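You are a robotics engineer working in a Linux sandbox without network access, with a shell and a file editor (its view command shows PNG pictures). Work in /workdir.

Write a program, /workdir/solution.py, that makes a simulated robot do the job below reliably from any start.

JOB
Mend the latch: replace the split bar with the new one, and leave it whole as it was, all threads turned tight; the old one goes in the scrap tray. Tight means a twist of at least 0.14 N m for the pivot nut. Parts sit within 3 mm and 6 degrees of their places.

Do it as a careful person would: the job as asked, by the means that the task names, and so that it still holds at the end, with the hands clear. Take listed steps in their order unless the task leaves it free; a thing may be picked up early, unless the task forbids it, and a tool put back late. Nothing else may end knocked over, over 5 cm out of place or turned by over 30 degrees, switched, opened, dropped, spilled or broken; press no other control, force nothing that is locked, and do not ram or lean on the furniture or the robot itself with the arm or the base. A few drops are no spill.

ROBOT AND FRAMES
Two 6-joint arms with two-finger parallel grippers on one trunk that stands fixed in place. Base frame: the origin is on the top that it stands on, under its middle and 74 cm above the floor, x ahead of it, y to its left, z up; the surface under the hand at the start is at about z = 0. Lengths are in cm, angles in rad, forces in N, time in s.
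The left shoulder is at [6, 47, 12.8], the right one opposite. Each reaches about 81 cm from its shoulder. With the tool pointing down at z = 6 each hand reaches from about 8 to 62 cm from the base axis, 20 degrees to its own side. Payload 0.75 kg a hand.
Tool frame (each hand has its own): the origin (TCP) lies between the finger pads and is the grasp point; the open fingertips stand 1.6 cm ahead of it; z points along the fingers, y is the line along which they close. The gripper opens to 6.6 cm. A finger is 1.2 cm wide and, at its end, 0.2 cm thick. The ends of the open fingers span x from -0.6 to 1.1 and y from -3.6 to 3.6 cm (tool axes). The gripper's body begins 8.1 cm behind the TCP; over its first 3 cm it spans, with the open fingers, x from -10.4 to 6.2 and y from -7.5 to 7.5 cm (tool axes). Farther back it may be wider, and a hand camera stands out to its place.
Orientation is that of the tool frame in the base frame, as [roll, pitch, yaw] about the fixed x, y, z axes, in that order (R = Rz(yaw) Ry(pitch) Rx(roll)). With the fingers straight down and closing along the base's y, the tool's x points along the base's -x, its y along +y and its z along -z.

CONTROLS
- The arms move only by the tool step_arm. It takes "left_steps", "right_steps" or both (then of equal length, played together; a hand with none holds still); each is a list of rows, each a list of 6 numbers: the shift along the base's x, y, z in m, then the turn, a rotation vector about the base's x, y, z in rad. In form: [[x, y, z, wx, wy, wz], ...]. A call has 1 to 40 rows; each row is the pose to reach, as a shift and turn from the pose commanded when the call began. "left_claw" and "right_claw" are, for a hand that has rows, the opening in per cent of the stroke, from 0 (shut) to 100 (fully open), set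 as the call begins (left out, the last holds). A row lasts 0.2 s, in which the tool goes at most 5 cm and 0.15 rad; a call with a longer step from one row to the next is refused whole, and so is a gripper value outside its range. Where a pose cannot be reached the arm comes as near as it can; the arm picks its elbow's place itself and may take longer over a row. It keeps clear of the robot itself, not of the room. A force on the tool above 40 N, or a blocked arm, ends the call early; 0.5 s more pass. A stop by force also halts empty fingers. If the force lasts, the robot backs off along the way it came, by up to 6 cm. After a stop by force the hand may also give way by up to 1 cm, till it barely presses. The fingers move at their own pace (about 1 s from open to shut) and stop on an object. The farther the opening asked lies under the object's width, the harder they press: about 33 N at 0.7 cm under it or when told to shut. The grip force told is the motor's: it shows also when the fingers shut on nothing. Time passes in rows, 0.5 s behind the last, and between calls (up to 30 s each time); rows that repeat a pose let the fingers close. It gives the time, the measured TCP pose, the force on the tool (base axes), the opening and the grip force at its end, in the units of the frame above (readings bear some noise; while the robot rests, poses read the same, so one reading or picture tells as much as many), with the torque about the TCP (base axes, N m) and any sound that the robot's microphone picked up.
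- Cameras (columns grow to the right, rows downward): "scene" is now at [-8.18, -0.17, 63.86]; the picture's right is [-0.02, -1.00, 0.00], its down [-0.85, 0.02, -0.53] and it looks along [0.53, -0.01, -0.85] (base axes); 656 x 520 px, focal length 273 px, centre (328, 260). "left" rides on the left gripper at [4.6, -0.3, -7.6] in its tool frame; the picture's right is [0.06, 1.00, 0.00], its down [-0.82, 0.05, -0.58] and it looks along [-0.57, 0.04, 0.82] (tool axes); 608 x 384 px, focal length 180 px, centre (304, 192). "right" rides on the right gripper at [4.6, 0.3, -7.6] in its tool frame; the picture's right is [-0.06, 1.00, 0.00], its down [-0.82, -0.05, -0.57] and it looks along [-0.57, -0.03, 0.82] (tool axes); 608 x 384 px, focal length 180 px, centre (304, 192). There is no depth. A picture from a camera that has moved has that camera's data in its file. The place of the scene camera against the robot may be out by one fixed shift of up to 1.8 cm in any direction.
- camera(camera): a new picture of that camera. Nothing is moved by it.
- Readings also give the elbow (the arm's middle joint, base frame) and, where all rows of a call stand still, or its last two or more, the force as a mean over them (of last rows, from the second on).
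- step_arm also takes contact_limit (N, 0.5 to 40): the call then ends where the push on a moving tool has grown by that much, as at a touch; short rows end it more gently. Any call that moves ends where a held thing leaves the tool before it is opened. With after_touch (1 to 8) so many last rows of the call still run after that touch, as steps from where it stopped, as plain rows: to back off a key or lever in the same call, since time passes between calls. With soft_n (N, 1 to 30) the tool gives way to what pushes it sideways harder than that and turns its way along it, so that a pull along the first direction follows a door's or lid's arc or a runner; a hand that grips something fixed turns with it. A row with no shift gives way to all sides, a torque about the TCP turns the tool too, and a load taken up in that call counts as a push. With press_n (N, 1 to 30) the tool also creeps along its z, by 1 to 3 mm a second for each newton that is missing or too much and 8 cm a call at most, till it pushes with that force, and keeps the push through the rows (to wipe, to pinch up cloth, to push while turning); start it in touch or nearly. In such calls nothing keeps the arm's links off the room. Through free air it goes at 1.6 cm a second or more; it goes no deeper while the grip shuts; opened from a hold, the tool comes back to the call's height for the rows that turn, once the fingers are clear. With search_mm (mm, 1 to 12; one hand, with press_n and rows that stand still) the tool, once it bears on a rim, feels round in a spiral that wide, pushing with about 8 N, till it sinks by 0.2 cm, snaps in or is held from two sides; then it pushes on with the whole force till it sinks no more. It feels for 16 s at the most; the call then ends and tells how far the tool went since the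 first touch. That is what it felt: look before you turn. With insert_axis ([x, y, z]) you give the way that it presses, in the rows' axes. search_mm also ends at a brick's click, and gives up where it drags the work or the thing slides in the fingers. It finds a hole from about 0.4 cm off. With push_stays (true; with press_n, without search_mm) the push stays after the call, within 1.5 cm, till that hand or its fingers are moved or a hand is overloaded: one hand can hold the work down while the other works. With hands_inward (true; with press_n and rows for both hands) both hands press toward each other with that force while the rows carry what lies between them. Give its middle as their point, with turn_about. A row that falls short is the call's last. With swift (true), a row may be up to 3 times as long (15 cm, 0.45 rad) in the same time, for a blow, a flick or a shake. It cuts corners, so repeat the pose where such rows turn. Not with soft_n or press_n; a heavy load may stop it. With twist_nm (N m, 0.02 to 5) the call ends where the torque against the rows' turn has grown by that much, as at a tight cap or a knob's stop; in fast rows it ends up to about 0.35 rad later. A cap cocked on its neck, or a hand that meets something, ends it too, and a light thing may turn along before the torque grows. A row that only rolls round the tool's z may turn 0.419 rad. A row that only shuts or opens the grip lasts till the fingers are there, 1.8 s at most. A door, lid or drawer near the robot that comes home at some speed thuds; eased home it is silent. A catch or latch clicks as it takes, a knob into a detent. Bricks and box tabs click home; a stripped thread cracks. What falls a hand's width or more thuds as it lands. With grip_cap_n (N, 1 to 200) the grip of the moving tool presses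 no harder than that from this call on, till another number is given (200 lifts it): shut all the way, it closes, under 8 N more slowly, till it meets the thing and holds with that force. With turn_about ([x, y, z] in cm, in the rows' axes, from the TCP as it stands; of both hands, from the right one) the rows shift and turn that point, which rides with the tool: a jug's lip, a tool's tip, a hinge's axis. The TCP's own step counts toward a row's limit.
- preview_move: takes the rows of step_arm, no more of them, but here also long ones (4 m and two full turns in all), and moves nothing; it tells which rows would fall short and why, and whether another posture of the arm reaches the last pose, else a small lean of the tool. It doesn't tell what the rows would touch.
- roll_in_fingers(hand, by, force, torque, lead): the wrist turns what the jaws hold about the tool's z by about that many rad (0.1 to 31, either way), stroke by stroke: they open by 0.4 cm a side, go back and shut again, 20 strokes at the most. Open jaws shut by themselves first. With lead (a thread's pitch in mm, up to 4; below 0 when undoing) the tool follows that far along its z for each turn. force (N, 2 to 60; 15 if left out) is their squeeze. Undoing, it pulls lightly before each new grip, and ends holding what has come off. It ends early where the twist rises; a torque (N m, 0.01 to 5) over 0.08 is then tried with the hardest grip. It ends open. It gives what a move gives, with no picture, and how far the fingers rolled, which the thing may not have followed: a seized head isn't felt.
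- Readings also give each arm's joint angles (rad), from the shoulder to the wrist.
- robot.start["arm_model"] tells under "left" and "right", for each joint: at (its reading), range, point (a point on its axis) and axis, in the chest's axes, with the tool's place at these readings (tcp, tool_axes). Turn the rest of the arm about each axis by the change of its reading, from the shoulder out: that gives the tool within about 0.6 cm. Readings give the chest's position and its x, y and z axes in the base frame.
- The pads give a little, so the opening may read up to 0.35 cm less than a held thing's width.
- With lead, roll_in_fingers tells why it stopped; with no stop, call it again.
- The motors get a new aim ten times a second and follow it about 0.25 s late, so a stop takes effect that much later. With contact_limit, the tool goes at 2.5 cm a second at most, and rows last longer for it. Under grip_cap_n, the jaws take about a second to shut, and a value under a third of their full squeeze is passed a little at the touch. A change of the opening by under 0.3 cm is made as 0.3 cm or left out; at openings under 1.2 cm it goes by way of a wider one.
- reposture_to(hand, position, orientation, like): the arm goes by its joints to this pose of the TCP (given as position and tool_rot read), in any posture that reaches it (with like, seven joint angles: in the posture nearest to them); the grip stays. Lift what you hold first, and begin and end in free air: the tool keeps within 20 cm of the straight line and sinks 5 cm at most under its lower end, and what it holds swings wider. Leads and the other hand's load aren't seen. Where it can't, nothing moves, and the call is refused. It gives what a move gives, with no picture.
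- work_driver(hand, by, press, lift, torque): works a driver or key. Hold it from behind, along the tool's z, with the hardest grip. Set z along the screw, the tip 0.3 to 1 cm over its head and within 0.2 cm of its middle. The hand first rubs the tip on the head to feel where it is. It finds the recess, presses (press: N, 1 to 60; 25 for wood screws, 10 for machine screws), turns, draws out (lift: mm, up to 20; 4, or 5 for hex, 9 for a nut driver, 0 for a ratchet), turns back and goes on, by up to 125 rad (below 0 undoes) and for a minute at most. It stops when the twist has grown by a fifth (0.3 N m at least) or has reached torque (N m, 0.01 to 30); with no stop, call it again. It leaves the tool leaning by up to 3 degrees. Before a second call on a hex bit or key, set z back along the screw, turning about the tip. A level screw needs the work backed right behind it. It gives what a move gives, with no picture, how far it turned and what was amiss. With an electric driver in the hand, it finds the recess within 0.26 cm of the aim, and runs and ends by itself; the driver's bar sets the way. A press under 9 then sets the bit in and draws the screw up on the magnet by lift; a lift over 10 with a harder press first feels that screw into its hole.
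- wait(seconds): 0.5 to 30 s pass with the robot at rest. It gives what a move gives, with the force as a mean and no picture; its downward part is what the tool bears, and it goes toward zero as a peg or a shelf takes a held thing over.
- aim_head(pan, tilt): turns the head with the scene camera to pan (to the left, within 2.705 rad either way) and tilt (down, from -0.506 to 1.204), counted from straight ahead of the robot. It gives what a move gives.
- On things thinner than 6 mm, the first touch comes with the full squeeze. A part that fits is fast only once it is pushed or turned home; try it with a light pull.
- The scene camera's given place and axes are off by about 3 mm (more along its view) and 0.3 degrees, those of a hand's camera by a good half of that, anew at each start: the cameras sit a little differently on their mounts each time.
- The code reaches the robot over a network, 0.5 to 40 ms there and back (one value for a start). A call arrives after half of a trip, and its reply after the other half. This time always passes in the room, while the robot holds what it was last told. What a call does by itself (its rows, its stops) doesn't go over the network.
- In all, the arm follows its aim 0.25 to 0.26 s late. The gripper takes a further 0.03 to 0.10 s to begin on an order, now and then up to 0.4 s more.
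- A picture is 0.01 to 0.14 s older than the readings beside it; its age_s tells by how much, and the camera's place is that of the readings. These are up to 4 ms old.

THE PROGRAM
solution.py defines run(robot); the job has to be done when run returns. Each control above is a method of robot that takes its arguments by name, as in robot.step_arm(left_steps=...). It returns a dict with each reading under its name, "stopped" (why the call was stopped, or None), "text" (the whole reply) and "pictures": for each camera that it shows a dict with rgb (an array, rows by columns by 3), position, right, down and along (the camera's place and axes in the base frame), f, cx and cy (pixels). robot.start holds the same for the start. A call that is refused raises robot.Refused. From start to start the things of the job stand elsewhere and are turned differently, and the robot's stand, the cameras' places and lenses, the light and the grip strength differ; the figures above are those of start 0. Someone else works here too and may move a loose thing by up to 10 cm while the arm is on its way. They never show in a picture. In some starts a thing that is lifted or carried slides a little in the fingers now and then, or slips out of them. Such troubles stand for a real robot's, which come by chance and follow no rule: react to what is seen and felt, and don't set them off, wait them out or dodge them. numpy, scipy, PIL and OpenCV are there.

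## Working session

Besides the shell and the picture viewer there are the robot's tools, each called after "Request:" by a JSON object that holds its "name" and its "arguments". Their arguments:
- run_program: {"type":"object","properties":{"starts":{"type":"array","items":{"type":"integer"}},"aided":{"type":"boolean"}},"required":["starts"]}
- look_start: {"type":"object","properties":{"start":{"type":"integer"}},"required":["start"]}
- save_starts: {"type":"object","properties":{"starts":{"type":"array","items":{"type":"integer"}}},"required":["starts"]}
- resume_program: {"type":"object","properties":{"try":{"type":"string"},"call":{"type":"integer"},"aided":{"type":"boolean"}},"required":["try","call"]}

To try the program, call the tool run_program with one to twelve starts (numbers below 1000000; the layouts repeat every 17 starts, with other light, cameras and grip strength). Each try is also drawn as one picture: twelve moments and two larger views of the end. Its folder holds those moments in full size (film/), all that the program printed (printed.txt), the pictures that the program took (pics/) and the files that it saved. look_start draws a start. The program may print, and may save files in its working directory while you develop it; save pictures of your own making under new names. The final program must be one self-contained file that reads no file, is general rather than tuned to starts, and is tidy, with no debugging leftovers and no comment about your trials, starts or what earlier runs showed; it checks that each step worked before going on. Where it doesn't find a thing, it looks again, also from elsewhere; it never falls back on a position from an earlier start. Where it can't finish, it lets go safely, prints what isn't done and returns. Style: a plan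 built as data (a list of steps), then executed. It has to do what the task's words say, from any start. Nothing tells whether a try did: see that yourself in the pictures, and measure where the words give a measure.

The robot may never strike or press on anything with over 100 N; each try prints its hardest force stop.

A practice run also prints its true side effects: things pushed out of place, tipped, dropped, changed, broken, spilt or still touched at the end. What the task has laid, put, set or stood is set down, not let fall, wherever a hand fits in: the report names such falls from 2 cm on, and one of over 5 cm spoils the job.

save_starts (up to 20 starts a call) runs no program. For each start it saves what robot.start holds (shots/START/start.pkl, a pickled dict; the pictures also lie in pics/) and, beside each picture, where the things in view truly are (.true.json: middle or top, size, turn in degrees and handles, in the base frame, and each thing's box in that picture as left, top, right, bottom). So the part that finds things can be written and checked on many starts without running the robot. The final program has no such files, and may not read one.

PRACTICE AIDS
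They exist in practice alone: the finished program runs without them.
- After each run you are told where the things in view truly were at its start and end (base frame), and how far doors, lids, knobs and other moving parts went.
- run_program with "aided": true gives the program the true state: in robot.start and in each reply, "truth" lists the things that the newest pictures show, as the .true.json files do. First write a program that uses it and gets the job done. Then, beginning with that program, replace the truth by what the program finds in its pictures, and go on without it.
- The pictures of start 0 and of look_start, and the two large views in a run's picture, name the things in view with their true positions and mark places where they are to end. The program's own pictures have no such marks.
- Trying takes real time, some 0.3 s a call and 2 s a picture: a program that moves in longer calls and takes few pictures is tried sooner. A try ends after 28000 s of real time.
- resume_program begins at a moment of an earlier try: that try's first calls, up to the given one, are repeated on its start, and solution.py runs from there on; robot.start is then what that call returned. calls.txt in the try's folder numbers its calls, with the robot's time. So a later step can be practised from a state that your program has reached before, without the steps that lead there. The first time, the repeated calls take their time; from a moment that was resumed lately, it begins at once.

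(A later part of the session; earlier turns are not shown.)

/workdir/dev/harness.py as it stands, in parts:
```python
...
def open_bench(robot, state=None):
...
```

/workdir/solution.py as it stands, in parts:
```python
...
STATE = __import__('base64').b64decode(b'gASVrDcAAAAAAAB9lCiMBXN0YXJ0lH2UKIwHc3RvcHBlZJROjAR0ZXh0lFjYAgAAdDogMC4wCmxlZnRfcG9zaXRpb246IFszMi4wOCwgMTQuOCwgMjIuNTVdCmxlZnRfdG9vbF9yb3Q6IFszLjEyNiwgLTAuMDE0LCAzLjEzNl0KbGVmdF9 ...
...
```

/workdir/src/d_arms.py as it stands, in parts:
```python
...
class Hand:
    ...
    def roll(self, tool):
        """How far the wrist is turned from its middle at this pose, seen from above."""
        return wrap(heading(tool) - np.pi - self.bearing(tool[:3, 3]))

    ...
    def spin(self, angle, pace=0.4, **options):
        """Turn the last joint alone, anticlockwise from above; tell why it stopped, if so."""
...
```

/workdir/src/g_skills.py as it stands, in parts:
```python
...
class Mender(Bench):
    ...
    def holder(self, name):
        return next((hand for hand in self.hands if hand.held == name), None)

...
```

```bash
cd /workdir && for f in dev/harness.py dev/build.py dev/p.sh dev/x2.py dev/x7.py dev/x8.py dev/refit.py dev/t7.py dev/t10.py dev/mont.py; do echo "=== $f"; cat $f; done
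```

```text
=== dev/harness.py

# ================= development harness (not part of the final program)
import pickle as _pk, time as _time, os as _os
np.set_printoptions(precision=2, suppress=True, linewidth=200)
class Spy:
    def __init__(s, robot, start=None, n=0):
        s._r = robot; s.start = start or robot.start; s.Refused = robot.Refused; s.n = n; s.truth = []; s.last = dict(robot.start); s.shots = 0
    def __getattr__(s, name):
        f = getattr(s._r, name)
        def call(**kw):
            rep = f(**kw); s.n += 1
            s.last.update({k: v for k, v in rep.items() if k != 'pictures'})
            if name == 'camera':
                s.truth = rep.get('truth', []); s.shots += 1
                tr = ' '.join('%s%s y%s t%s' % (t['name'].split()[-1] if 'bar' not in t['name'] else t['name'], t['centre'], t['yaw'], t.get('tilt')) for t in s.truth if t['name'] in ('split bar', 'new bar', 'latch staple', 'pivot nut'))
                print('#%d camera %s %s' % (s.n, kw['camera'], tr))
                d = dict(s.last); d['pictures'] = rep['pictures']; d['truth'] = s.truth
                if KEEP: _pk.dump(d, open('shot_%03d.pkl' % s.n, 'wb'))
                return rep
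            h = 'left' if 'left_steps' in kw or kw.get('hand') == 'left' else 'right'
            rows = kw.get(h + '_steps')
            extra = {k: v for k, v in kw.items() if not k.endswith('_steps')}
            txt = [l for l in rep['text'].split('\n') if not l.startswith(('t:', 'left_', 'right_', 'chest', 'head ', 'left joints', 'right joints'))]
            print('#%d %s t%.0f' % (s.n, h[0] if name == 'step_arm' else name, rep.get('t', 0)), ('%dx%s' % (len(rows), np.array(rows[-1]) * (100, 100, 100, 1, 1, 1))) if rows else '', extra or '',
                  'p', rep.get(h + '_position'), 'r', rep.get(h + '_tool_rot'), 'F', rep.get(h + '_wrist_force'), 'T', rep.get(h + '_ft_torque'), 'w', rep.get(h + '_width'), [t[:330] for t in txt] or '')
            return rep
        return call
KEEP = True
SPY = None
_fit = fit
def _draw(pic, r, sc=1.5):
    im = cv2.resize(np.clip(pic.rgb[..., ::-1] - 6, 0, 255).astype('u1'), None, fx=sc, fy=sc, interpolation=cv2.INTER_CUBIC)
    if hasattr(r, 'debug'):
        o, px, dist, st, miss = r.debug
        for p, n, d, s, m in zip(px, o.normal, dist, st, miss):
            q = (p + n * (d - m) + .5) * sc - .5
            cv2.circle(im, tuple((q * 16).astype(int)), 16, (0, 255, 0) if s > .5 and abs(m) < 1 else ((0, 0, 255) if s <= .5 else (255, 0, 255)), -1, cv2.LINE_AA, 4)
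    return im
_count = [0]
def fit(picture, model, guess, pivot, spread, others=(), carried=(), **kw):
    r = _fit(picture, model, guess, pivot, spread, others, carried, **kw)
    name = [k for k, m in MODELS.items() if m is model][0]
    _count[0] += 1
    c = r.pose @ middle(name) if name != 'board' else r.pose
    print('     fit%d %s sup %.2f ext %.0f at %s yaw %.1f tilt %.1f change %s %s' % (_count[0], name, r.support, r.extent, c[:3, 3], heading(c) / DEG, tilt(c) / DEG, getattr(r, 'change', np.zeros(6))[:3], getattr(r, 'change', np.zeros(6))[3:] / DEG))
    if KEEP:
        cv2.imwrite('fit_%03d.jpg' % _count[0], _draw(picture, r))
        mn = lambda things: [([k for k, m in {**MODELS, **FINGERS}.items() if m is t][0], p) for t, p in things]
        _pk.dump((SPY.n, picture.camera, name, guess, pivot, spread, mn(others), mn(carried)), open('fit_%03d.pkl' % _count[0], 'wb'))
    return r
def save_state(b, tag):
    st = dict(start={k: v for k, v in SPY.start.items()}, last=dict(SPY.last), n=SPY.n, bench={k: v for k, v in b.__dict__.items() if k not in ('robot', 'hands', 'router')},
              hands=[{k: v for k, v in h.__dict__.items() if k != 'robot'} for h in b.hands])
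    _pk.dump(st, open('state_%03d.pkl' % SPY.n, 'wb')); print('=== state', SPY.n, tag)
def open_bench(robot, state=None):
    global SPY
    if state is None:
        SPY = Spy(robot); return Mender(SPY)
    st = _pk.loads(state)
    SPY = Spy(robot, st['start'], st['n']); SPY.last = st['last']
    b = Mender(SPY); b.__dict__.update(st['bench'])
    for h, d in zip(b.hands, st['hands']): h.__dict__.update(d)
    return b
=== dev/build.py
"""build.py [script] [state.pkl]: concatenate src + harness + script into solution.py; 'final' leaves the harness out"""
import sys, glob, re, base64, pickle, zlib
src = '\n'.join(open(f).read() for f in sorted(glob.glob('/workdir/src/*.py')))
if sys.argv[1] == 'final':
    src = ''.join(l for l in src.splitlines(True) if 'result.debug' not in l)
else:
    state = 'None'
    if len(sys.argv) > 2:
        st = pickle.load(open(sys.argv[2], 'rb'))
        for p in st['start']['pictures'].values(): p['rgb'] = p['rgb'][:8, :8].copy()
        state = "__import__('base64').b64decode(%r)" % base64.b64encode(pickle.dumps(st))
    src += open('/workdir/dev/harness.py').read() + '\nSTATE = ' + state + '\n' + open(sys.argv[1]).read()
open('/workdir/solution.py', 'w').write(src)
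=== dev/p.sh
#!/bin/bash
# print a run's log compactly
sed -E 's/\["left joints allow[^"]*"(, )?/[/; s/\["right joints allow[^"]*"(, )?/[/; s/ \[\]$//' runs/$1*/printed.txt | cut -c1-${2:-260}
=== dev/x2.py
def run(robot):
    b = open_bench(robot, STATE)
    b.bound = {}
    b.survey()
    b.unscrew_nut()
    save_state(b, 'nut off')
    h = b.holder('nut')
    board = b.places['board']
    t = flat(*(board @ ASIDE['nut'])[:3, 3], heading(b.place('nut')))
    b.lift(h); b.carry(h, t); b.look(h); b.lay(h, t)
    save_state(b, 'nut aside')
    h, t = b.fetch('staple', [board @ ASIDE['staple'] @ flat(0, 0, 0, a) for a in (0, np.pi)], False)
    b.look(h); b.lay(h, t)
    save_state(b, 'staple aside')
    tray = b.places['tray']
    h, t = b.fetch('old bar', [tray @ flat(0, 0, 0.4, a) @ inverse(middle('old bar')) for a in (0, np.pi)], False)
    save_state(b, 'over tray')
    p = h.picture(); b.sight_held(h, p); b.sight_part(h, p, 'tray', spreads(1, .6, 2, 3))
    b.lay(h, b.places['tray'] @ inverse(tray) @ t)
    save_state(b, 'scrapped')
    h, t = b.fetch('new bar', [board @ flat(0, 0, 2.2, SWING)], True)
    b.look(h)
    save_state(b, 'over stud')
=== dev/x7.py
def run(robot):
    b = open_bench(robot, STATE)
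    board = b.places['board']
    h = b.holder('new bar')
    def tell(name):
        P = b.on_board(b.place(name)); print('   ==', name, P[:3, 3], rotvec(P) / DEG)
    b.insert(h, board @ flat(0, 0, 2.2, SWING), 2.5)
    h.command([[0, 0, 0.5, 0, 0, 0]])
    save_state(b, 'bar on')
    b.swing(h, 0.5 * DEG)
    b.release(h, 5)
    p = h.picture(); b.sight_board(h, p); b.sight_part(h, p, 'new bar', spreads(.2, .2, .5, 1)); tell('new bar')
    b.fitted.add('new bar')
    save_state(b, 'bar in')
    h, t = b.fetch('staple', [board @ SEATS['staple'] @ flat(0, 0, 0, a) for a in (0, np.pi)], True)
    save_state(b, 'staple over')
    b.insert(h, t, 1.25, 0.5); tell('staple')
    save_state(b, 'staple on')
    for k in range(6):
        h.command([[0, 0, -.3, 0, 0, 0]] * 3)
        b.look(h); tell('staple')
        if h.force[2] > 25: break
    h.command([[0, 0, .3 * k + .5, 0, 0, 0]] * 2)
    b.release(h, 5)
    p = h.picture(); b.sight_board(h, p); b.sight_part(h, p, 'staple', spreads(.2, .3, 1, 1)); tell('staple')
    b.fitted.add('staple')
    save_state(b, 'staple in')
    h, t = b.fetch('nut', [board @ flat(0, 0, 4.4, a * np.pi / 6) for a in range(12)], True)
    b.look(h)
    save_state(b, 'nut over')
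=== dev/x8.py
def run(robot):
    b = open_bench(robot, STATE)
    board = b.places['board']
    h = b.holder('nut')
    def tell(name='nut'):
        P = b.on_board(b.place(name)); print('   ==', name, P[:3, 3], rotvec(P) / DEG, 'roll', h.roll(h.tool))
    h.move(b.nut_grip(h, SWEEP, 5.8))
    seat = flat(*board[:2, 3], 4.4, heading(b.place('nut')))
    b.insert(h, seat, 0.3, 0.15); tell()
    save_state(b, 'nut on')
    h.spin(-SWEEP - h.roll(h.tool), 0.2)
    b.look(h); tell()
    print('comes off', b.comes_off(h))
    b.look(h); tell()
    save_state(b, 'nut started')
    height = 4.3
    for k in range(8):
        b.regrip(h, SWEEP, height)
        stopped = h.spin(-SWEEP - h.roll(h.tool), 0.145, twist_nm=0.08)
        b.look(h); tell()
        height -= 0.11
        save_state(b, 'stroke')
        if stopped: break
=== dev/refit.py
"""refit.py name run...: redo the saved fits of one thing with the current source and compare with the truth"""
import sys, pickle, glob, os
exec('\n'.join(open(f).read() for f in sorted(glob.glob('/workdir/src/[abc]*.py'))))
np.set_printoptions(precision=2, suppress=True, linewidth=200)
TN = {'nut': 'pivot nut', 'staple': 'latch staple', 'old bar': 'split bar', 'new bar': 'new bar', 'tray': 'scrap tray'}
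ALL = {**MODELS, **FINGERS}
def fits(run):
    for f in sorted(glob.glob(run + '/fit_*.pkl')):
        n, cam, name, guess, pivot, spread, others, carried = pickle.load(open(f, 'rb'))
        shots = sorted(s for s in glob.glob(run + '/shot_*.pkl') if int(s[-7:-4]) <= n)
        yield f, shots[-1], cam, name, guess, pivot, spread, [(ALL[k], p) for k, p in others], [(ALL[k], p) for k, p in carried]
def load(shot, cam):
    d = pickle.load(open(shot, 'rb')); key = list(d['pictures'])[0]
    return d, key, Picture(d['pictures'][key], cam)
if __name__ == '__main__':
    if os.environ.get('PATCH'): exec(os.environ['PATCH']); ALL = {**MODELS, **FINGERS}
    for run in sys.argv[2:]:
        for f, shot, cam, name, guess, pivot, spread, others, carried in fits(run):
            if name != sys.argv[1]: continue
            d, key, pic = load(shot, cam)
            if key == 'scene': continue
            r = fit(pic, MODELS[name], guess, pivot, spread, others, carried)
            t = {x['name']: x for x in d['truth']}
            out = ''
            board = [p for m, p in others if m is MODELS['board']]
            if name in TN and TN[name] in t and 'latch keeper' in t and board:
                off = np.array(t['latch keeper']['centre']) - (-2.7, -24.6, 3.6) - board[0][:3, 3]
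                c = MODELS[name].corners; mid = apply(r.pose, (c.min(0) + c.max(0)) / 2)
                out = 'err %s yaw %.1f (true %s) tilt %.1f (true %s)' % (mid + off - t[TN[name]]['centre'], heading(r.pose) / DEG - 90, t[TN[name]]['yaw'], tilt(r.pose) / DEG, t[TN[name]]['tilt'])
            print(f[-22:], 'sup %.2f ext %3.0f' % (r.support, r.extent), out)
=== dev/t7.py
# offline test of the router on the saved starts
import sys, pickle, json, glob, time
exec('\n'.join(open(f).read() for f in sorted(glob.glob('/workdir/src/*.py'))))
np.set_printoptions(precision=1, suppress=True, linewidth=200)
class R: pass
def bench(s):
    r = R(); r.start = pickle.load(open(f'/workdir/shots/{s}/start.pkl', 'rb'))
    b = Mender(r)
    d = {x['name']: x for x in json.load(open(f'/workdir/shots/{s}/pics/000_scene.true.json'))['things']}
    board = flat(*d['pivot nut']['centre'][:2])
    b.places = {'board': board, **{n: board @ SEATS[n] for n in b.fitted}}
    b.places['tray'] = flat(*d['scrap tray']['centre'][:2], 0, (d['scrap tray']['yaw'] + 180) * DEG)
    b.places['new bar'] = flat(*d['new bar']['centre'][:2], 0, (d['new bar']['yaw'] + 90) * DEG) @ inverse(middle('new bar'))
    return b
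def show(p, n):
    c = p @ middle(n); return '(%.0f,%.0f,%.0f°)' % (c[0, 3], c[1, 3], heading(c) / DEG)
def move(b, n, targets, to_latch):
    out = []
    for _ in range(3):
        t0 = time.time()
        h, g, t = b.router.first_leg(n, targets, to_latch)
        h.held, h.hold = n, inverse(g); h.read = raised(b.places[n], CARRY_HEIGHT[n]) @ g
        t1 = time.time()
        path = b.router.route(h, raised(t, CARRY_HEIGHT[n]))
        cr = max(b.router.crowding(apply(p @ h.hold, MODELS[n].solids[0].corners)) for p in path)
        out.append('%s g%.0f/%.0f roll %.1f>%.1f ->%s n%d crowd %.1f strain %.2f [%.1fs %.1fs]' % (h.name[0], -g[1, 3], wrap(heading(g) - np.pi) / DEG, h.roll(path[0]), h.roll(path[-1]), show(t, n), len(path), cr, max(h.strain(p) for p in path), t1 - t0, time.time() - t1))
        h.held = None; b.places[n] = t; b.fitted.discard(n)
        if any(t is x for x in targets): break
    print('   ', n, ' | '.join(out))
if __name__ == '__main__':
  for s in range(17):
    b = bench(s); board = b.places['board']
    print(s, board[:2, 3], 'new', show(b.places['new bar'], 'new bar'))
    b.places['nut'] = board @ ASIDE['nut']
    move(b, 'staple', [board @ ASIDE['staple'] @ flat(0, 0, 0, a) for a in (0, np.pi)], False)
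    move(b, 'old bar', [b.places['tray'] @ flat(0, 0, 0.4, a) @ inverse(middle('old bar')) for a in (0, np.pi)], False)
    move(b, 'new bar', [board @ flat(0, 0, 2.2, SWING)], True)
=== dev/t10.py
import sys; sys.path.insert(0,'dev')
from t9 import *
import os
if os.environ.get('PATCH'): exec(os.environ['PATCH']); M.update(MODELS)
ims=[]
Bd=pickle.load(open('runs/012_start1/state_134.pkl','rb'))['bench']['places']['board']
for run,k,P in (('019_start1',38,flat(.6,-16,2.2)),('019_start1',40,flat(.6,-16,2.2)),('019_start1',18,flat(-5.3,-17,2.2,np.pi/2))):
    pic,r,_=load(run,k); P=Bd@P
    c=np.rint(pic.project(apply(P,(0,0,2)))[0]).astype(int); x0,y0=c-(45,100); y0=max(y0,0); sc=6
    rgb=np.clip(pic.rgb[...,::-1]-6,0,255); rgb=(255*(rgb/255)**.6).astype('u1')
    im=cv2.resize(rgb[y0:y0+185,x0:x0+90],None,fx=sc,fy=sc,interpolation=cv2.INTER_CUBIC)
    o=Outline(pic,MODELS['staple'],P,[])
    for q in pic.project(o.points)[0]: cv2.circle(im,tuple(np.rint((q-(x0,y0)+.5)*sc-.5).astype(int)),2,(0,255,0),-1)
    o=Outline(pic,MODELS['staple'],r.pose,[])
    for q in pic.project(o.points)[0]: cv2.circle(im,tuple(np.rint((q-(x0,y0)+.5)*sc-.5).astype(int)),2,(0,0,255),-1)
    ims.append(im)
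mont(ims,'v/a.png',3,1)
=== dev/mont.py
import sys, glob, cv2, numpy as np
def mont(files, out, cols=2, sc=1.5, flip=False, crop=None):
    ims=[]
    for f in files:
        im=cv2.imread(f) if isinstance(f,str) else f
        if crop: im=im[crop[1]:crop[3],crop[0]:crop[2]]
        if flip: im=im[::-1,::-1]
        im=cv2.resize(np.ascontiguousarray(im),None,fx=sc,fy=sc,interpolation=cv2.INTER_CUBIC)
        if isinstance(f,str): cv2.putText(im,f.split('/')[-1],(5,18),0,0.6,(0,255,255),1)
        ims.append(im)
    H=max(i.shape[0] for i in ims); W=max(i.shape[1] for i in ims)
    ims=[np.pad(i,((0,H-i.shape[0]),(0,W-i.shape[1]),(0,0))) for i in ims]
    while len(ims)%cols: ims.append(ims[0]*0)
    cv2.imwrite(out,np.vstack([np.hstack(ims[i:i+cols]) for i in range(0,len(ims),cols)]))
```

```bash
cd /workdir && ls runs/020_start1 runs/020_start1/film | head -60; dev/p.sh 020_start1 260 | tail -60
```

```text
runs/020_start1:
calls.txt
film
film.png
fit_001.jpg
fit_001.pkl
fit_002.jpg
fit_002.pkl
fit_003.jpg
fit_003.pkl
fit_004.jpg
fit_004.pkl
fit_005.jpg
fit_005.pkl
fit_006.jpg
fit_006.pkl
fit_007.jpg
fit_007.pkl
fit_008.jpg
fit_008.pkl
fit_009.jpg
fit_009.pkl
fit_010.jpg
fit_010.pkl
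fit_011.jpg
fit_011.pkl
fit_012.jpg
fit_012.pkl
fit_013.jpg
fit_013.pkl
fit_014.jpg
fit_014.pkl
fit_015.jpg
fit_015.pkl
fit_016.jpg
fit_016.pkl
fit_017.jpg
fit_017.pkl
fit_018.jpg
fit_018.pkl
fit_019.jpg
fit_019.pkl
fit_020.jpg
fit_020.pkl
fit_021.jpg
fit_021.pkl
fit_022.jpg
fit_022.pkl
fit_023.jpg
fit_023.pkl
fit_024.jpg
fit_024.pkl
pics
printed.txt
shot_248.pkl
shot_249.pkl
shot_257.pkl
shot_260.pkl
shot_262.pkl
shot_266.pkl
#273 l t402 38x[ 0.    0.    0.    0.12 -0.26 -5.5 ] {'twist_nm': 0.08} p [37.36, 17.55, 6.29] r [3.124, -0.012, -0.34] F [-0.6, -1.9, 6.6] T [0.38, 0.12, 0.1] w 3.03 
#274 camera left new bar[37.9, 6.1, 4.2] y-89.0 t0 staple[38.3, 2.0, 3.7] y-90.0 t0 nut[37.7, 18.0, 5.4] y-139.0 t0 split bar[36.5, -22.1, 2.4] y180.0 t0
     fit13 board sup 1.00 ext 95 at [36.8  17.16 -0.02] yaw -0.2 tilt 0.0 change [ 0.01  0.01 -0.02] [ 0.05  0.01 -0.06]
     fit14 nut sup 0.86 ext 29 at [36.68 17.14  4.17] yaw 158.7 tilt 1.0 change [ 0.16 -0.27 -0.01] [0.23 0.22 0.  ]
   == nut [-0.11 -0.    4.17] [  1.07  -0.98 158.83] roll -2.735291249089305
=== state 274 stroke
#275 l t403 1x[0. 0. 0. 0. 0. 0.] {'left_claw': 68.18181818181819} p [37.59, 17.47, 6.31] r [3.119, -0.023, -0.344] F [-0.6, -0.5, -0.3] T [-0.07, -0.07, 0.03] w 4.55 
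#276 l t406 14x[ 0.    0.    0.   -0.16  0.22  5.49]  p [37.66, 17.52, 6.28] r [-3.139, -0.033, -1.14] F [3.9, -3.6, 0.0] T [0.06, 0.11, -0.04] w 4.55 
#277 l t408 1x[0. 0. 0. 0. 0. 0.] {'left_claw': 0.0} p [37.5, 17.41, 6.29] r [3.136, -0.033, -1.136] F [2.1, -2.9, 1.6] T [0.07, 0.0, 0.05] w 3.0 
#278 l t420 38x[ 0.    0.    0.    0.1  -0.24 -5.49] {'twist_nm': 0.08} p [37.56, 17.47, 6.22] r [3.126, -0.01, -0.339] F [1.2, -2.1, 0.6] T [0.24, 0.04, 0.1] w 3.0 
#279 camera left new bar[37.9, 6.1, 4.2] y-89.0 t0 staple[38.3, 2.0, 3.7] y-90.0 t0 nut[37.7, 18.0, 5.3] y-94.0 t0 split bar[36.5, -22.1, 2.4] y180.0 t0
     fit15 board sup 1.00 ext 95 at [36.78 17.14  0.02] yaw -0.2 tilt 0.0 change [-0.01 -0.    0.02] [ 0.02  0.02 -0.06]
     fit16 nut sup 0.84 ext 26 at [36.66 17.14  4.03] yaw 158.9 tilt 1.3 change [-0.06 -0.26 -0.01] [ 0.21  0.05 -0.  ]
   == nut [-0.12 -0.    4.03] [  1.47  -1.09 159.03] roll -2.7339120244359956
=== state 279 stroke
#280 l t421 1x[0. 0. 0. 0. 0. 0.] {'left_claw': 68.18181818181819} p [37.56, 17.48, 6.22] r [3.126, -0.012, -0.349] F [-0.3, -0.1, -0.2] T [-0.08, -0.07, 0.09] w 4.48 
#281 l t424 14x[ 0.    0.    0.   -0.1   0.15  5.5 ]  p [37.78, 17.39, 6.15] r [3.133, -0.025, -1.147] F [3.7, -3.3, -0.4] T [0.05, 0.06, -0.04] w 4.48 
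#282 l t425 2x[-0.71  0.16  0.73 -0.01 -0.03  0.  ]  p [37.15, 17.85, 6.5] r [-3.135, -0.037, -1.133] F [5.4, -4.1, -1.9] T [0.02, 0.05, -0.02] w 4.48 
#283 l t426 2x[ 0.45 -0.01 -0.46  0.    0.01  0.  ]  p [37.15, 17.86, 6.5] r [-3.135, -0.037, -1.133] F [-3.3, 3.6, 0.0] T [-0.02, -0.08, -0.1] w 4.48 
#284 l t427 2x[ 0.32 -0.22 -0.18 -0.    0.   -0.  ]  p [37.44, 17.59, 6.51] r [-3.14, -0.036, -1.128] F [-5.4, 4.2, 0.3] T [-0.05, -0.06, 0.03] w 4.48 
#285 l t428 1x[0. 0. 0. 0. 0. 0.] {'left_claw': 0.0} p [37.45, 17.55, 6.5] r [3.141, -0.038, -1.128] F [-5.1, 2.9, 1.5] T [0.02, -0.04, 0.06] w 3.03 
#286 l t436 38x[ 0.    0.    0.    0.14 -0.25 -5.5 ] {'twist_nm': 0.08} p [37.43, 17.5, 6.35] r [3.128, -0.012, -0.347] F [-0.4, -1.7, 4.9] T [0.49, 0.06, 0.14] w 3.03 
#287 camera left new bar[37.9, 6.1, 4.2] y-89.0 t0 staple[38.3, 2.0, 3.7] y-90.0 t0 nut[37.7, 18.0, 5.2] y-48.0 t0 split bar[36.5, -22.1, 2.4] y180.0 t0
     fit17 board sup 1.00 ext 96 at [36.79 17.12 -0.01] yaw -0.1 tilt 0.0 change [ 0.   -0.02 -0.01] [-0.04 -0.01  0.05]
     fit18 nut sup 0.82 ext 27 at [36.74 17.15  4.04] yaw 158.3 tilt 1.5 change [ 0.17 -0.29  0.13] [0.29 0.07 0.  ]
   == nut [-0.04  0.    4.04] [  1.53  -1.47 158.46] roll -2.7419995855053685
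=== state 287 stroke
#288 l t438 1x[0. 0. 0. 0. 0. 0.] {'left_claw': 68.18181818181819} p [37.67, 17.5, 6.34] r [3.124, -0.021, -0.349] F [-0.2, 0.1, -0.6] T [0.07, 0.05, 0.04] w 4.51 
#289 l t441 14x[ 0.    0.    0.   -0.16  0.2   5.5 ]  p [37.73, 17.35, 6.36] r [3.138, -0.031, -1.147] F [2.9, -3.4, -0.3] T [0.02, 0.01, -0.1] w 4.51 
#290 l t442 2x[-0.72  0.24  0.4  -0.01 -0.02  0.  ]  p [37.22, 17.83, 6.33] r [-3.138, -0.04, -1.128] F [6.3, -4.8, -0.5] T [0.0, 0.07, -0.06] w 4.51 
#291 l t443 2x[ 0.18 -0.19 -0.57  0.01  0.01 -0.01]  p [37.23, 17.83, 6.29] r [-3.14, -0.033, -1.128] F [-5.4, 5.4, -0.3] T [-0.06, -0.03, 0.06] w 4.51 
#292 l t444 2x[ 0.43 -0.01 -0.1  -0.   -0.    0.  ]  p [37.47, 17.59, 6.23] r [-3.14, -0.037, -1.127] F [-4.3, 2.7, -0.4] T [0.02, 0.03, 0.0] w 4.51 
#293 l t445 1x[0. 0. 0. 0. 0. 0.] {'left_claw': 0.0} p [37.43, 17.56, 6.23] r [3.141, -0.037, -1.127] F [-3.7, 3.2, 0.4] T [-0.06, -0.1, 0.05] w 3.0 
#294 l t458 38x[ 0.    0.    0.    0.15 -0.25 -5.5 ] {'twist_nm': 0.08} p [37.41, 17.53, 6.11] r [3.127, -0.019, -0.349] F [-0.4, -0.6, 6.5] T [0.28, 0.09, 0.1] w 3.0 
#295 camera left new bar[37.9, 6.1, 4.2] y-89.0 t0 staple[38.3, 2.0, 3.7] y-90.0 t0 nut[37.7, 18.0, 5.1] y-4.0 t0 split bar[36.5, -22.1, 2.4] y180.0 t0
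     fit19 board sup 1.00 ext 93 at [36.79 17.16  0.01] yaw -0.3 tilt 0.0 change [0.   0.02 0.01] [-0.02 -0.03 -0.09]
     fit20 nut sup 0.82 ext 27 at [36.75 17.15  3.91] yaw 158.3 tilt 1.0 change [ 0.14 -0.29  0.02] [ 0.27  0.17 -0.  ]
   == nut [-0.04  0.    3.91] [  0.65  -1.23 158.42] roll -2.742969096167722
=== state 295 stroke
#296 l t460 1x[0. 0. 0. 0. 0. 0.] {'left_claw': 68.18181818181819} p [37.53, 17.44, 6.14] r [3.122, -0.031, -0.354] F [0.3, -0.9, -1.3] T [-0.03, -0.09, 0.04] w 4.48 
#297 l t463 14x[ 0.    0.    0.   -0.24  0.26  5.49]  p [37.62, 17.65, 6.04] r [-3.129, -0.032, -1.147] F [-1.7, 1.4, -0.8] T [-0.02, -0.02, -0.05] w 4.48 
#298 l t464 1x[0. 0. 0. 0. 0. 0.] {'left_claw': 0.0} p [37.43, 17.47, 6.03] r [-3.132, -0.032, -1.141] F [-1.0, 0.4, 0.5] T [0.01, -0.04, -0.12] w 3.03 
#299 l t478 38x[ 0.    0.    0.    0.21 -0.23 -5.49] {'twist_nm': 0.08} p [37.45, 17.5, 5.92] r [3.127, -0.026, -0.347] F [-0.3, -1.1, -0.2] T [0.11, -0.24, 0.09] w 3.03 
#300 camera left new bar[37.9, 6.1, 4.2] y-89.0 t0 staple[38.3, 2.0, 3.7] y-90.0 t0 nut[37.7, 18.0, 5.0] y44.0 t0 split bar[36.5, -22.1, 2.4] y180.0 t0
     fit21 board sup 1.00 ext 93 at [36.75 17.16  0.  ] yaw -0.1 tilt 0.1 change [-0.03  0.01  0.  ] [0.05 0.06 0.05]
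     fit22 nut sup 0.81 ext 26 at [36.74 17.15  3.76] yaw 158.3 tilt 0.8 change [ 0.13 -0.29 -0.02] [0.26 0.18 0.01]
   == nut [-0.05  0.    3.76] [  0.12  -1.15 158.49] roll -2.7420201625367713
=== state 300 stroke
#301 l t479 1x[0. 0. 0. 0. 0. 0.] {'left_claw': 68.18181818181819} p [37.49, 17.62, 5.93] r [3.13, -0.023, -0.349] F [-0.1, -0.3, -2.0] T [-0.02, -0.05, 0.07] w 4.51 
#302 l t482 14x[ 0.    0.    0.   -0.1   0.11  5.5 ]  p [37.68, 17.49, 5.65] r [3.126, -0.024, -1.14] F [6.2, -5.4, -1.5] T [-0.03, 0.06, -0.02] w 4.51 
#303 l t483 2x[-0.63  0.07  0.9  -0.01 -0.03 -0.  ]  p [37.37, 17.73, 6.57] r [-3.131, -0.046, -1.134] F [6.1, -5.1, -0.9] T [0.05, 0.06, -0.07] w 4.51 
#304 l t484 2x[ 0.37 -0.09 -0.57  0.    0.01  0.  ]  p [37.39, 17.71, 6.56] r [-3.13, -0.049, -1.134] F [-3.0, 3.2, -0.7] T [0.03, 0.0, 0.0] w 4.51 
#305 l t485 2x[ 0.06 -0.06 -0.58  0.01  0.01  0.  ]  p [37.33, 17.61, 5.99] r [-3.14, -0.036, -1.133] F [-5.1, 3.8, 0.9] T [-0.01, -0.1, 0.03] w 4.51 
#306 l t486 1x[0. 0. 0. 0. 0. 0.] {'left_claw': 0.0} p [37.41, 17.6, 5.98] r [-3.14, -0.042, -1.131] F [-4.1, 3.9, -0.1] T [0.03, -0.2, 0.07] w 3.0 
#307 l t497 38x[ 0.    0.    0.    0.18 -0.28 -5.49] {'twist_nm': 0.08} p [37.34, 17.47, 5.9] r [3.105, 0.005, 0.557] F [-0.5, 0.2, 1.2] T [-0.1, -0.05, -0.25] w 3.0 ['stopped in row 33 (left hand): the torque grew by the amount asked; the commanded pose is no
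#308 camera left new bar[37.9, 6.1, 4.2] y-89.0 t0 staple[38.3, 2.0, 3.7] y-90.0 t0 nut[37.7, 18.0, 4.9] y139.0 t0 split bar[36.5, -22.1, 2.4] y180.0 t0
     fit23 board sup 1.00 ext 117 at [36.65 17.08 -0.  ] yaw -0.1 tilt 0.3 change [-0.16 -0.04 -0.  ] [-0.19 -0.2   0.1 ]
     fit24 nut sup 0.74 ext 24 at [36.79 17.15  3.7 ] yaw -149.8 tilt 0.9 change [ 0.22 -0.27 -0.  ] [0.38 0.22 0.01]
   == nut [0.  0.  3.7] [  -1.08    0.66 -149.67] roll -1.8403476634723654
=== state 308 stroke
```

```bash
cd /workdir && grep -n "#307" runs/020_start1/printed.txt; grep -h "#1[0-9] \|#2[0-9] " runs/009_start1/printed.txt | cut -c1-300 | head -30; cat runs/020_start1/calls.txt | tail -5 | cut -c1-300; cat dev/e6.py; grep -v fit runs/007_start0/printed.txt | cut -c1-330 | head -50
```

```text
100:#307 l t497 38x[ 0.    0.    0.    0.18 -0.28 -5.49] {'twist_nm': 0.08} p [37.34, 17.47, 5.9] r [3.105, 0.005, 0.557] F [-0.5, 0.2, 1.2] T [-0.1, -0.05, -0.25] w 3.0 ['stopped in row 33 (left hand): the torque grew by the amount asked; the commanded pose is now the measured one']
#10 l t28 2x[-0.18 -0.06  0.12  0.    0.01  0.  ]  p [37.05, 17.45, 9.3] r [3.11, -0.025, -0.354] F [0.3, -0.3, -2.5] T [0.0, -0.08, -0.09] w 5.0 
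#11 l t28 2x[ 0.15 -0.05  0.1  -0.   -0.01  0.  ]  p [37.12, 17.36, 9.43] r [3.114, -0.029, -0.345] F [0.5, 1.2, -3.9] T [-0.1, -0.04, -0.04] w 5.0 
#12 camera left new bar[14.8, 13.3, 2.0] y68.0 t0 staple[38.3, 2.0, 3.6] y-90.0 t0 nut[37.7, 18.0, 4.9] y-90.0 t0 split bar[37.7, 6.0, 4.2] y-90.0 t0
#13 l t30 3x[ 0.34  1.   -4.83  0.03  0.02  0.  ]  p [37.55, 17.77, 6.02] r [3.119, -0.033, -0.346] F [0.0, -0.3, 2.4] T [0.0, 0.09, 0.1] w 5.0 
#14 l t31 2x[-0.13 -0.7   0.29 -0.01 -0.   -0.01]  p [37.24, 17.56, 6.01] r [3.119, -0.028, -0.353] F [-2.8, 2.4, 0.5] T [0.03, -0.03, 0.04] w 5.0 
#15 l t32 2x[ 0.43  0.18 -0.05 -0.01 -0.    0.01]  p [37.49, 17.58, 5.93] r [3.114, -0.033, -0.352] F [-3.2, 1.9, 1.5] T [0.03, 0.0, 0.07] w 5.0 
#16 camera left new bar[14.8, 13.3, 2.0] y68.0 t0 staple[38.3, 2.0, 3.6] y-90.0 t0 nut[37.7, 18.0, 4.9] y-90.0 t0 split bar[37.7, 6.0, 4.2] y-90.0 t0
#17 l t33 2x[ 0.18  0.23 -0.03  0.01 -0.    0.01]  p [37.66, 17.76, 5.86] r [3.119, -0.033, -0.353] F [-2.2, 1.5, 1.1] T [0.03, 0.06, -0.05] w 5.0 
#18 l t34 2x[-0.49 -0.42  0.06 -0.    0.01 -0.  ]  p [37.58, 17.69, 5.83] r [3.116, -0.032, -0.344] F [0.1, 0.7, 1.7] T [0.05, -0.06, -0.11] w 5.0 
#19 l t35 2x[-0.1  -0.07  0.11  0.    0.   -0.01]  p [37.33, 17.67, 5.84] r [3.119, -0.023, -0.346] F [-4.1, 4.0, -0.5] T [-0.06, -0.05, 0.06] w 5.0 
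#20 l t36 2x[ 0.38  0.24  0.07 -0.   -0.    0.01]  p [37.44, 17.59, 5.98] r [3.117, -0.026, -0.351] F [-3.3, 2.4, -0.4] T [0.08, 0.07, 0.04] w 5.0 
#21 l t37 1x[0. 0. 0. 0. 0. 0.] {'left_claw': 0.0} p [37.53, 17.52, 5.99] r [3.116, -0.03, -0.351] F [-1.7, 2.0, 2.9] T [0.06, 0.13, 0.09] w 3.0 
#22 l t38 3x[ 0.    0.    0.   -0.    0.    0.04]  p [37.57, 17.51, 5.99] r [3.114, -0.03, -0.32] F [-0.6, 1.6, 4.2] T [0.13, 0.14, -0.17] w 3.0 
#23 l t40 3x[ 0.    0.    0.   -0.    0.    0.04]  p [37.62, 17.48, 5.98] r [3.112, -0.031, -0.283] F [1.0, -0.3, 4.3] T [0.09, 0.2, -0.23] w 3.0 
#24 l t41 3x[ 0.    0.    0.   -0.    0.    0.04]  p [37.63, 17.48, 5.98] r [3.112, -0.028, -0.248] F [-2.2, 2.7, 0.9] T [-0.05, 0.11, -0.31] w 3.0 
#25 l t42 3x[ 0.    0.    0.   -0.    0.    0.04]  p [37.65, 17.48, 5.98] r [3.112, -0.028, -0.21] F [0.3, -0.3, 4.6] T [0.05, 0.17, -0.33] w 3.0 
#26 l t43 3x[ 0.    0.    0.   -0.    0.    0.04]  p [37.66, 17.48, 5.98] r [3.11, -0.026, -0.176] F [-1.5, 1.7, 2.3] T [-0.01, -0.1, -0.34] w 3.0 
#27 l t44 3x[ 0.    0.    0.   -0.    0.    0.04]  p [37.66, 17.49, 5.98] r [3.11, -0.026, -0.136] F [-0.2, 1.3, 1.3] T [-0.07, -0.11, -0.34] w 3.0 
#28 l t46 7x[ 0.    0.    0.   -0.05  0.09  2.63]  p [37.28, 17.63, 5.99] r [-3.136, -0.011, 2.5] F [-6.5, 5.5, 0.1] T [-0.17, -0.07, -0.11] w 3.0 
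#29 l t48 7x[ 0.    0.    0.   -0.05  0.09  2.63]  p [37.53, 17.34, 6.04] r [3.121, -0.037, -1.15] F [2.5, -3.0, 5.4] T [0.0, 0.36, -0.1] w 3.0 
304 484.1 s step_arm
305 485.1 s step_arm
306 486.0 s step_arm
307 497.1 s step_arm
308 497.1 s camera
def run(robot):
    b = Bot(robot); L='left'; Rr='right'
    b.rel(L, [0,0,5])
    b.goto(L, [16, 9, 9], down(-90), it=2)
    b.pic(L); b.truth('split bar')
    b.goto(L, [16, 9, 1.0], down(-90), contact_limit=6)
    b.pic(L); b.truth('split bar')
    b.rel(L, [0,0,0], claw=70, hold=0)
    b.rel(L, [0,0,6])
    b.pic(L); b.truth('split bar')
    for p, R, c in [([37.7, 12, 12], down(-90), 100), ([37.7, 4, 9], down(-90), 100), ([37.7, 20, 9], down(-90), 100),
                 ([37.7, 8, 9], down(90), 100), ([37.7, 14, 8.5], down(90), 100), ([36, 2, 7], down(0), 100), ([40, 2, 9], down(0), 100),
                 ([36, 18, 9], down(0), 100), ([33, 8, 14], down(0), 100), ([28, 3, 5], down(0), 100),
                 ([28, 8, 20], down(0), 70), ([28, 8, 20], down(0), 45), ([28, 8, 20], down(0), 20), ([28, 8, 20], down(0), 0)]:
        b.goto(L, p, R, claw=c)
        b.pic(L)
    b.goto(L, [30, 20, 25], down(0, 80), claw=100)
    for c in (100, 70, 45, 20, 0):
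        b.rel(L, [0,0,0], claw=c, hold=0); b.pic(L)
    b.goto(L, [25, 30, 25], down(0), claw=100)
    for p, R, c in [([37.7, -8, 12], down(90), 100), ([37.7, -3, 9], down(90), 100), ([36, -6, 10], down(0), 100), ([37, -11.5, 7], down(0), 100), 
                    ([37, -11.5, 7], down(-170), 100), ([30, -11.5, 14], down(90), 100), ([30, -22, 14], down(0), 100), ([30, -22, 20], down(0), 100)]:
        b.goto(Rr, p, R, claw=c)
        b.pic(Rr)
    b.goto(Rr, [30, -20, 25], down(0, 80), claw=100)
    for c in (100, 70, 45, 20, 0):
        b.rel(Rr, [0,0,0], claw=c, hold=0); b.pic(Rr)
    b.goto(Rr, [25, -35, 25], down(), claw=100)
    b.pic('scene')
    print(robot.preview_move(left_steps=[[0.12,-0.45,-0.2,0,0,0]])['text'])
rel [0. 0. 5.] [0. 0. 0.] {} | t 382.1 p [38.3, 11.84, 11.86] r [-3.128, -0.032, 1.696] F [0.4, 0.6, -4.9] T [0.03, -0.08, -0.01] w 2.73 g 32.8 stop None []
rel [-22.3   -2.84  -2.86] [-0.031 -0.016 -0.125] {} | t 384.8 p [16.11, 8.6, 9.87] r [3.124, 0.009, 1.569] F [1.8, -6.5, -0.3] T [0.1, 0.07, -0.07] w 2.71 g 33.1 stop None []
rel [-0.11  0.4  -0.87] [0.009 0.018 0.002] {} | t 385.7 p [15.76, 8.96, 9.17] r [3.138, 0.007, 1.567] F [0.4, -6.7, -1.0] T [0.11, -0.03, 0.06] w 2.71 g 33.0 stop None []
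   truth [('split bar', [16.1, 3.3, 8.7], -88.0, 5)]
rel [ 0.24  0.04 -8.17] [0.007 0.004 0.004] {'contact_limit': 6} | t 390.0 p [16.02, 8.84, 1.98] r [3.133, 0.028, 1.569] F [-0.6, 0.0, 1.2] T [-0.09, 0.02, -0.07] w 2.71 g 32.5 stop stopped in row 5 (left hand): the force on the tool changed by as much as was asked; the commanded pose now lies on the row's line, as far along as 
   truth [('split bar', [16.6, 3.3, 2.0], -87.0, 1)]
rel [0. 0. 0.] [0. 0. 0.] {} | t 391.2 p [15.97, 8.87, 1.98] r [3.135, 0.026, 1.569] F [-1.0, 0.7, -1.3] T [-0.1, -0.05, 0.04] w 4.62 g 0.0 stop None []
rel [0. 0. 6.] [0. 0. 0.] {} | t 392.5 p [15.96, 9.01, 7.27] r [3.138, 0.009, 1.571] F [0.0, 0.2, -4.0] T [-0.08, 0.02, 0.0] w 4.62 g 0.1 stop None []
   truth [('split bar', [16.5, 3.3, 2.0], -87.0, 0)]
rel [21.74  2.99  4.73] [ 0.009  0.004 -0.   ] {} | t 395.1 p [37.1, 11.8, 12.61] r [-3.138, 0.025, 1.571] F [-5.8, 6.0, -1.2] T [0.0, -0.1, 0.06] w 6.6 g 0.1 stop None []
rel [ 0.6  -7.8  -3.61] [ 0.025 -0.004 -0.   ] {} | t 396.6 p [38.21, 4.07, 8.83] r [-3.14, -0.003, 1.573] F [-7.0, 8.8, -2.1] T [-0.07, -0.03, -0.02] w 6.6 g 0.1 stop None []
rel [-0.51 15.93  0.17] [-0.003 -0.002 -0.002] {} | t 398.8 p [37.47, 19.54, 8.55] r [-3.129, -0.005, 1.567] F [5.5, -4.5, -1.3] T [0.08, 0.03, 0.02] w 6.6 g 0.1 stop None []
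rel [  0.23 -11.54   0.45] [-0.02   0.008 -3.138] {} | t 403.6 p [37.86, 11.45, 9.35] r [3.122, 0.051, -0.743] F [-5.2, 7.3, -1.6] T [-0.06, -0.02, 0.08] w 6.6 g 0.1 stop None []
rel [-0.16  2.55 -0.85] [-0.04  -0.04  -0.828] {} | t 404.3 p [37.86, 11.44, 9.35] r [3.122, 0.049, -0.744] F [-3.0, 3.2, 0.5] T [0.05, 0.08, 0.03] w 6.6 g 0.0 stop None []
rel [-1.86 -9.44 -2.35] [-6.800e-02 -1.000e-03 -2.397e+00] {} | t 405.1 p [37.61, 11.19, 9.37] r [3.134, 0.049, -0.758] F [-2.7, 4.3, -0.5] T [0.07, 0.02, 0.0] w 6.6 g 0.0 stop None []
rel [ 2.39 -9.19 -0.37] [-0.062  0.014 -2.383] {} | t 405.9 p [37.59, 11.15, 9.37] r [3.134, 0.049, -0.758] F [-5.4, 5.4, -0.6] T [-0.03, 0.03, 0.0] w 6.6 g 0.0 stop None []
rel [-1.59  6.85 -0.37] [-0.062  0.014 -2.383] {} | t 406.6 p [37.59, 11.14, 9.38] r [3.134, 0.047, -0.758] F [-4.2, 5.8, 0.1] T [-0.02, 0.02, 0.03] w 6.6 g 0.0 stop None []
rel [-4.59 -3.14  4.62] [-0.06   0.013 -2.383] {} | t 407.4 p [37.51, 11.03, 9.39] r [3.134, 0.047, -0.761] F [-4.5, 5.2, -1.4] T [0.0, 0.03, -0.02] w 6.6 g 0.1 stop None []
rel [-9.51 -8.03 -4.39] [-0.06   0.013 -2.38 ] {} | t 408.1 p [37.36, 10.92, 9.39] r [-3.138, 0.047, -0.771] F [-3.9, 4.6, -0.8] T [0.02, 0.04, -0.01] w 6.6 g 0.0 stop None []
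rel [-9.36 -2.92 10.61] [-0.054  0.027 -2.37 ] {} | t 409.4 p [37.25, 10.77, 9.38] r [-3.138, 0.046, -0.777] F [-1.6, 1.2, -0.5] T [0.03, 0.06, 0.02] w 4.6 g 0.1 stop None []
rel [-9.25 -2.77 10.62] [-0.053  0.027 -2.364] {} | t 410.7 p [37.04, 10.7, 9.45] r [-3.131, 0.051, -0.785] F [-0.5, 2.2, -0.1] T [0.07, 0.07, -0.02] w 2.99 g 0.0 stop None []
rel [-9.04 -2.7  10.55] [-0.055  0.037 -2.356] {} | t 412.0 p [36.94, 10.41, 9.47] r [-3.124, 0.044, -0.794] F [1.6, -1.3, -0.5] T [0.02, 0.05, 0.04] w 1.3 g 0.0 stop None []
rel [-8.94 -2.41 10.53] [-0.043  0.042 -2.347] {} | t 413.2 p [36.78, 10.26, 9.45] r [-3.124, 0.042, -0.799] F [1.6, -1.6, 1.3] T [0.01, 0.13, 0.03] w 0.0 g 25.9 stop None []
rel [-6.78  9.74 15.55] [ 1.533 -0.628 -1.892] {} | t 414.0 p [36.53, 10.43, 9.47] r [-3.101, 0.054, -0.813] F [-0.1, 1.6, 0.4] T [-0.1, -0.01, 0.03] w 4.71 g 1.7 stop None []
rel [0. 0. 0.] [0. 0. 0.] {} | t 414.8 p [36.48, 10.48, 9.48] r [-3.1, 0.059, -0.813] F [-3.7, 4.1, -1.4] T [-0.04, -0.07, 0.01] w 6.6 g 0.0 stop None []
rel [0. 0. 0.] [0. 0. 0.] {} | t 415.7 p [36.48, 10.47, 9.49] r [-3.102, 0.058, -0.815] F [-0.5, 1.5, -1.3] T [0.07, -0.01, 0.07] w 4.6 g 0.1 stop None []
rel [0. 0. 0.] [0. 0. 0.] {} | t 416.7 p [36.46, 10.53, 9.52] r [-3.1, 0.063, -0.815] F [-3.3, 4.3, -1.3] T [-0.12, -0.02, 0.07] w 2.99 g 0.1 stop None []
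rel [0. 0. 0.] [0. 0. 0.] {} | t 417.6 p [36.61, 10.39, 9.49] r [-3.098, 0.051, -0.815] F [3.2, -2.9, 0.5] T [0.01, 0.12, 0.01] w 1.3 g 0.0 stop None []
rel [0. 0. 0.] [0. 0. 0.] {} | t 418.6 p [36.59, 10.44, 9.5] r [-3.096, 0.052, -0.817] F [1.4, -1.8, 0.2] T [0.04, 0.08, 0.04] w 0.0 g 26.1 stop None []
rel [-11.59  19.56  15.5 ] [-0.037  0.079 -2.322] {} | t 419.4 p [36.54, 10.46, 9.51] r [-3.094, 0.056, -0.817] F [0.9, 0.7, 0.5] T [-0.09, -0.02, 0.03] w 4.6 g 1.5 stop None []
rel [ 12.73  26.89 -13.09] [0.016 0.012 1.557] {} | t 422.9 p [37.42, -8.28, 11.48] r [3.121, -0.007, -1.581] F [-5.8, -7.9, -0.7] T [0.09, -0.01, -0.09] w 6.6 g 0.0 stop None []
rel [ 0.28  5.28 -2.48] [ 0.007 -0.021  0.01 ] {} | t 424.3 p [38.9, -3.76, 9.34] r [-3.138, 0.007, -1.576] F [-6.3, -14.5, 1.9] T [1.09, 0.12, 0.14] w 6.6 g 0.0 stop None []
rel [-2.9  -2.24  0.66] [-0.003  0.008 -1.566] {} | t 427.8 p [35.31, -5.16, 8.7] r [-3.098, -0.011, -3.128] F [4.3, 5.8, -1.5] T [0.04, -0.04, 0.08] w 6.6 g 0.1 stop None []
rel [ 1.69 -6.34 -1.7 ] [ 0.044 -0.011 -0.014] {} | t 429.2 p [36.63, -11.31, 7.37] r [3.138, 0.0, 3.141] F [5.4, 7.6, -0.8] T [-0.09, -0.03, -0.07] w 6.6 g 0.1 stop None []
rel [ 0.37 -0.19 -0.37] [-0.     0.005 -2.966] {} | t 433.6 p [36.83, -11.86, 7.85] r [3.117, 0.047, 0.957] F [-5.6, -6.2, -0.9] T [0.02, -0.09, 0.13] w 6.6 g 0.1 stop None []
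rel [-6.83  0.36  6.15] [ 0.012 -0.069 -2.528] {} | t 434.3 p [36.87, -11.81, 7.82] r [3.117, 0.047, 0.955] F [-5.6, -6.9, -0.8] T [0.05, -0.07, 0.02] w 6.6 g 0.1 stop None []
rel [ -6.87 -10.19   6.18] [0.037 0.053 2.185] {} | t 438.9 p [30.33, -21.53, 13.92] r [-3.119, -0.04, 3.126] F [4.4, 5.9, 0.4] T [0.03, 0.06, -0.07] w 6.6 g 0.0 stop None []
rel [-0.33 -0.47  6.08] [ 0.022 -0.04   0.015] {} | t 440.3 p [29.89, -22.31, 19.56] r [-3.133, -0.012, 3.137] F [0.7, 1.3, -3.2] T [0.12, -0.04, -0.08] w 6.6 g 0.0 stop None []
rel [0.11 2.31 5.44] [ 0.004 -1.408  0.01 ] {} | t 443.4 p [30.23, -20.03, 26.0] r [-3.072, 1.41, -3.051] F [0.3, 0.3, 2.6] T [-0.06, 0.15, 0.02] w 6.6 g 0.1 stop None []
rel [0. 0. 0.] [0. 0. 0.] {} | t 444.2 p [30.23, -20.03, 25.99] r [-3.07, 1.41, -3.047] F [0.8, -0.3, 3.5] T [-0.06, 0.1, 0.06] w 6.6 g 0.0 stop None []
rel [0. 0. 0.] [0. 0. 0.] {} | t 445.7 p [30.2, -20.07, 25.91] r [-3.053, 1.409, -3.03] F [0.0, 0.3, 2.4] T [-0.06, 0.04, -0.12] w 4.6 g 0.0 stop None []
rel [0. 0. 0.] [0. 0. 0.] {} | t 446.7 p [30.24, -20.01, 26.01] r [-3.049, 1.414, -3.023] F [-0.3, 0.9, 2.3] T [-0.08, 0.13, 0.08] w 2.99 g 0.0 stop None []
rel [0. 0. 0.] [0. 0. 0.] {} | t 447.6 p [30.24, -20.03, 25.93] r [-3.033, 1.415, -3.011] F [1.0, -0.4, 2.7] T [-0.08, 0.02, 0.11] w 1.3 g 0.2 stop None []
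rel [0. 0. 0.] [0. 0. 0.] {} | t 448.6 p [30.21, -20.03, 25.87] r [-3.024, 1.414, -3.002] F [0.3, 1.6, 0.7] T [-0.06, 0.03, -0.07] w 0.0 g 25.5 stop None []
rel [ -5.21 -14.97  -0.87] [-1.000e-03  1.415e+00 -3.200e-02] {} | t 451.8 p [24.68, -35.03, 24.74] r [-3.141, -0.005, 3.13] F [-2.6, -1.1, -4.0] T [-0.01, -0.1, -0.07] w 6.6 g 0.1 stop None []
left hand would fall short: row 1 (row 1: the arm is stretched; short by 37.9 cm and 0.0 rad; no clear posture reaches the last pose from here)
```

```bash
cd /workdir && cat > dev/x9.py <<'EOF'
def run(robot):
    global KEEP
    KEEP = False
    b = open_bench(robot, STATE)
    h = b.holder('nut')
    for k in range(30):
        h.spin(-0.035)
        if k % 3 == 2: b.robot.camera(camera=h.name)
        if 'crack' in h.heard or h.roll(h.tool) < -2.9: break
EOF
python3 dev/build.py dev/x9.py runs/020_start1/state_308.pkl
```

```text
(no output)
```

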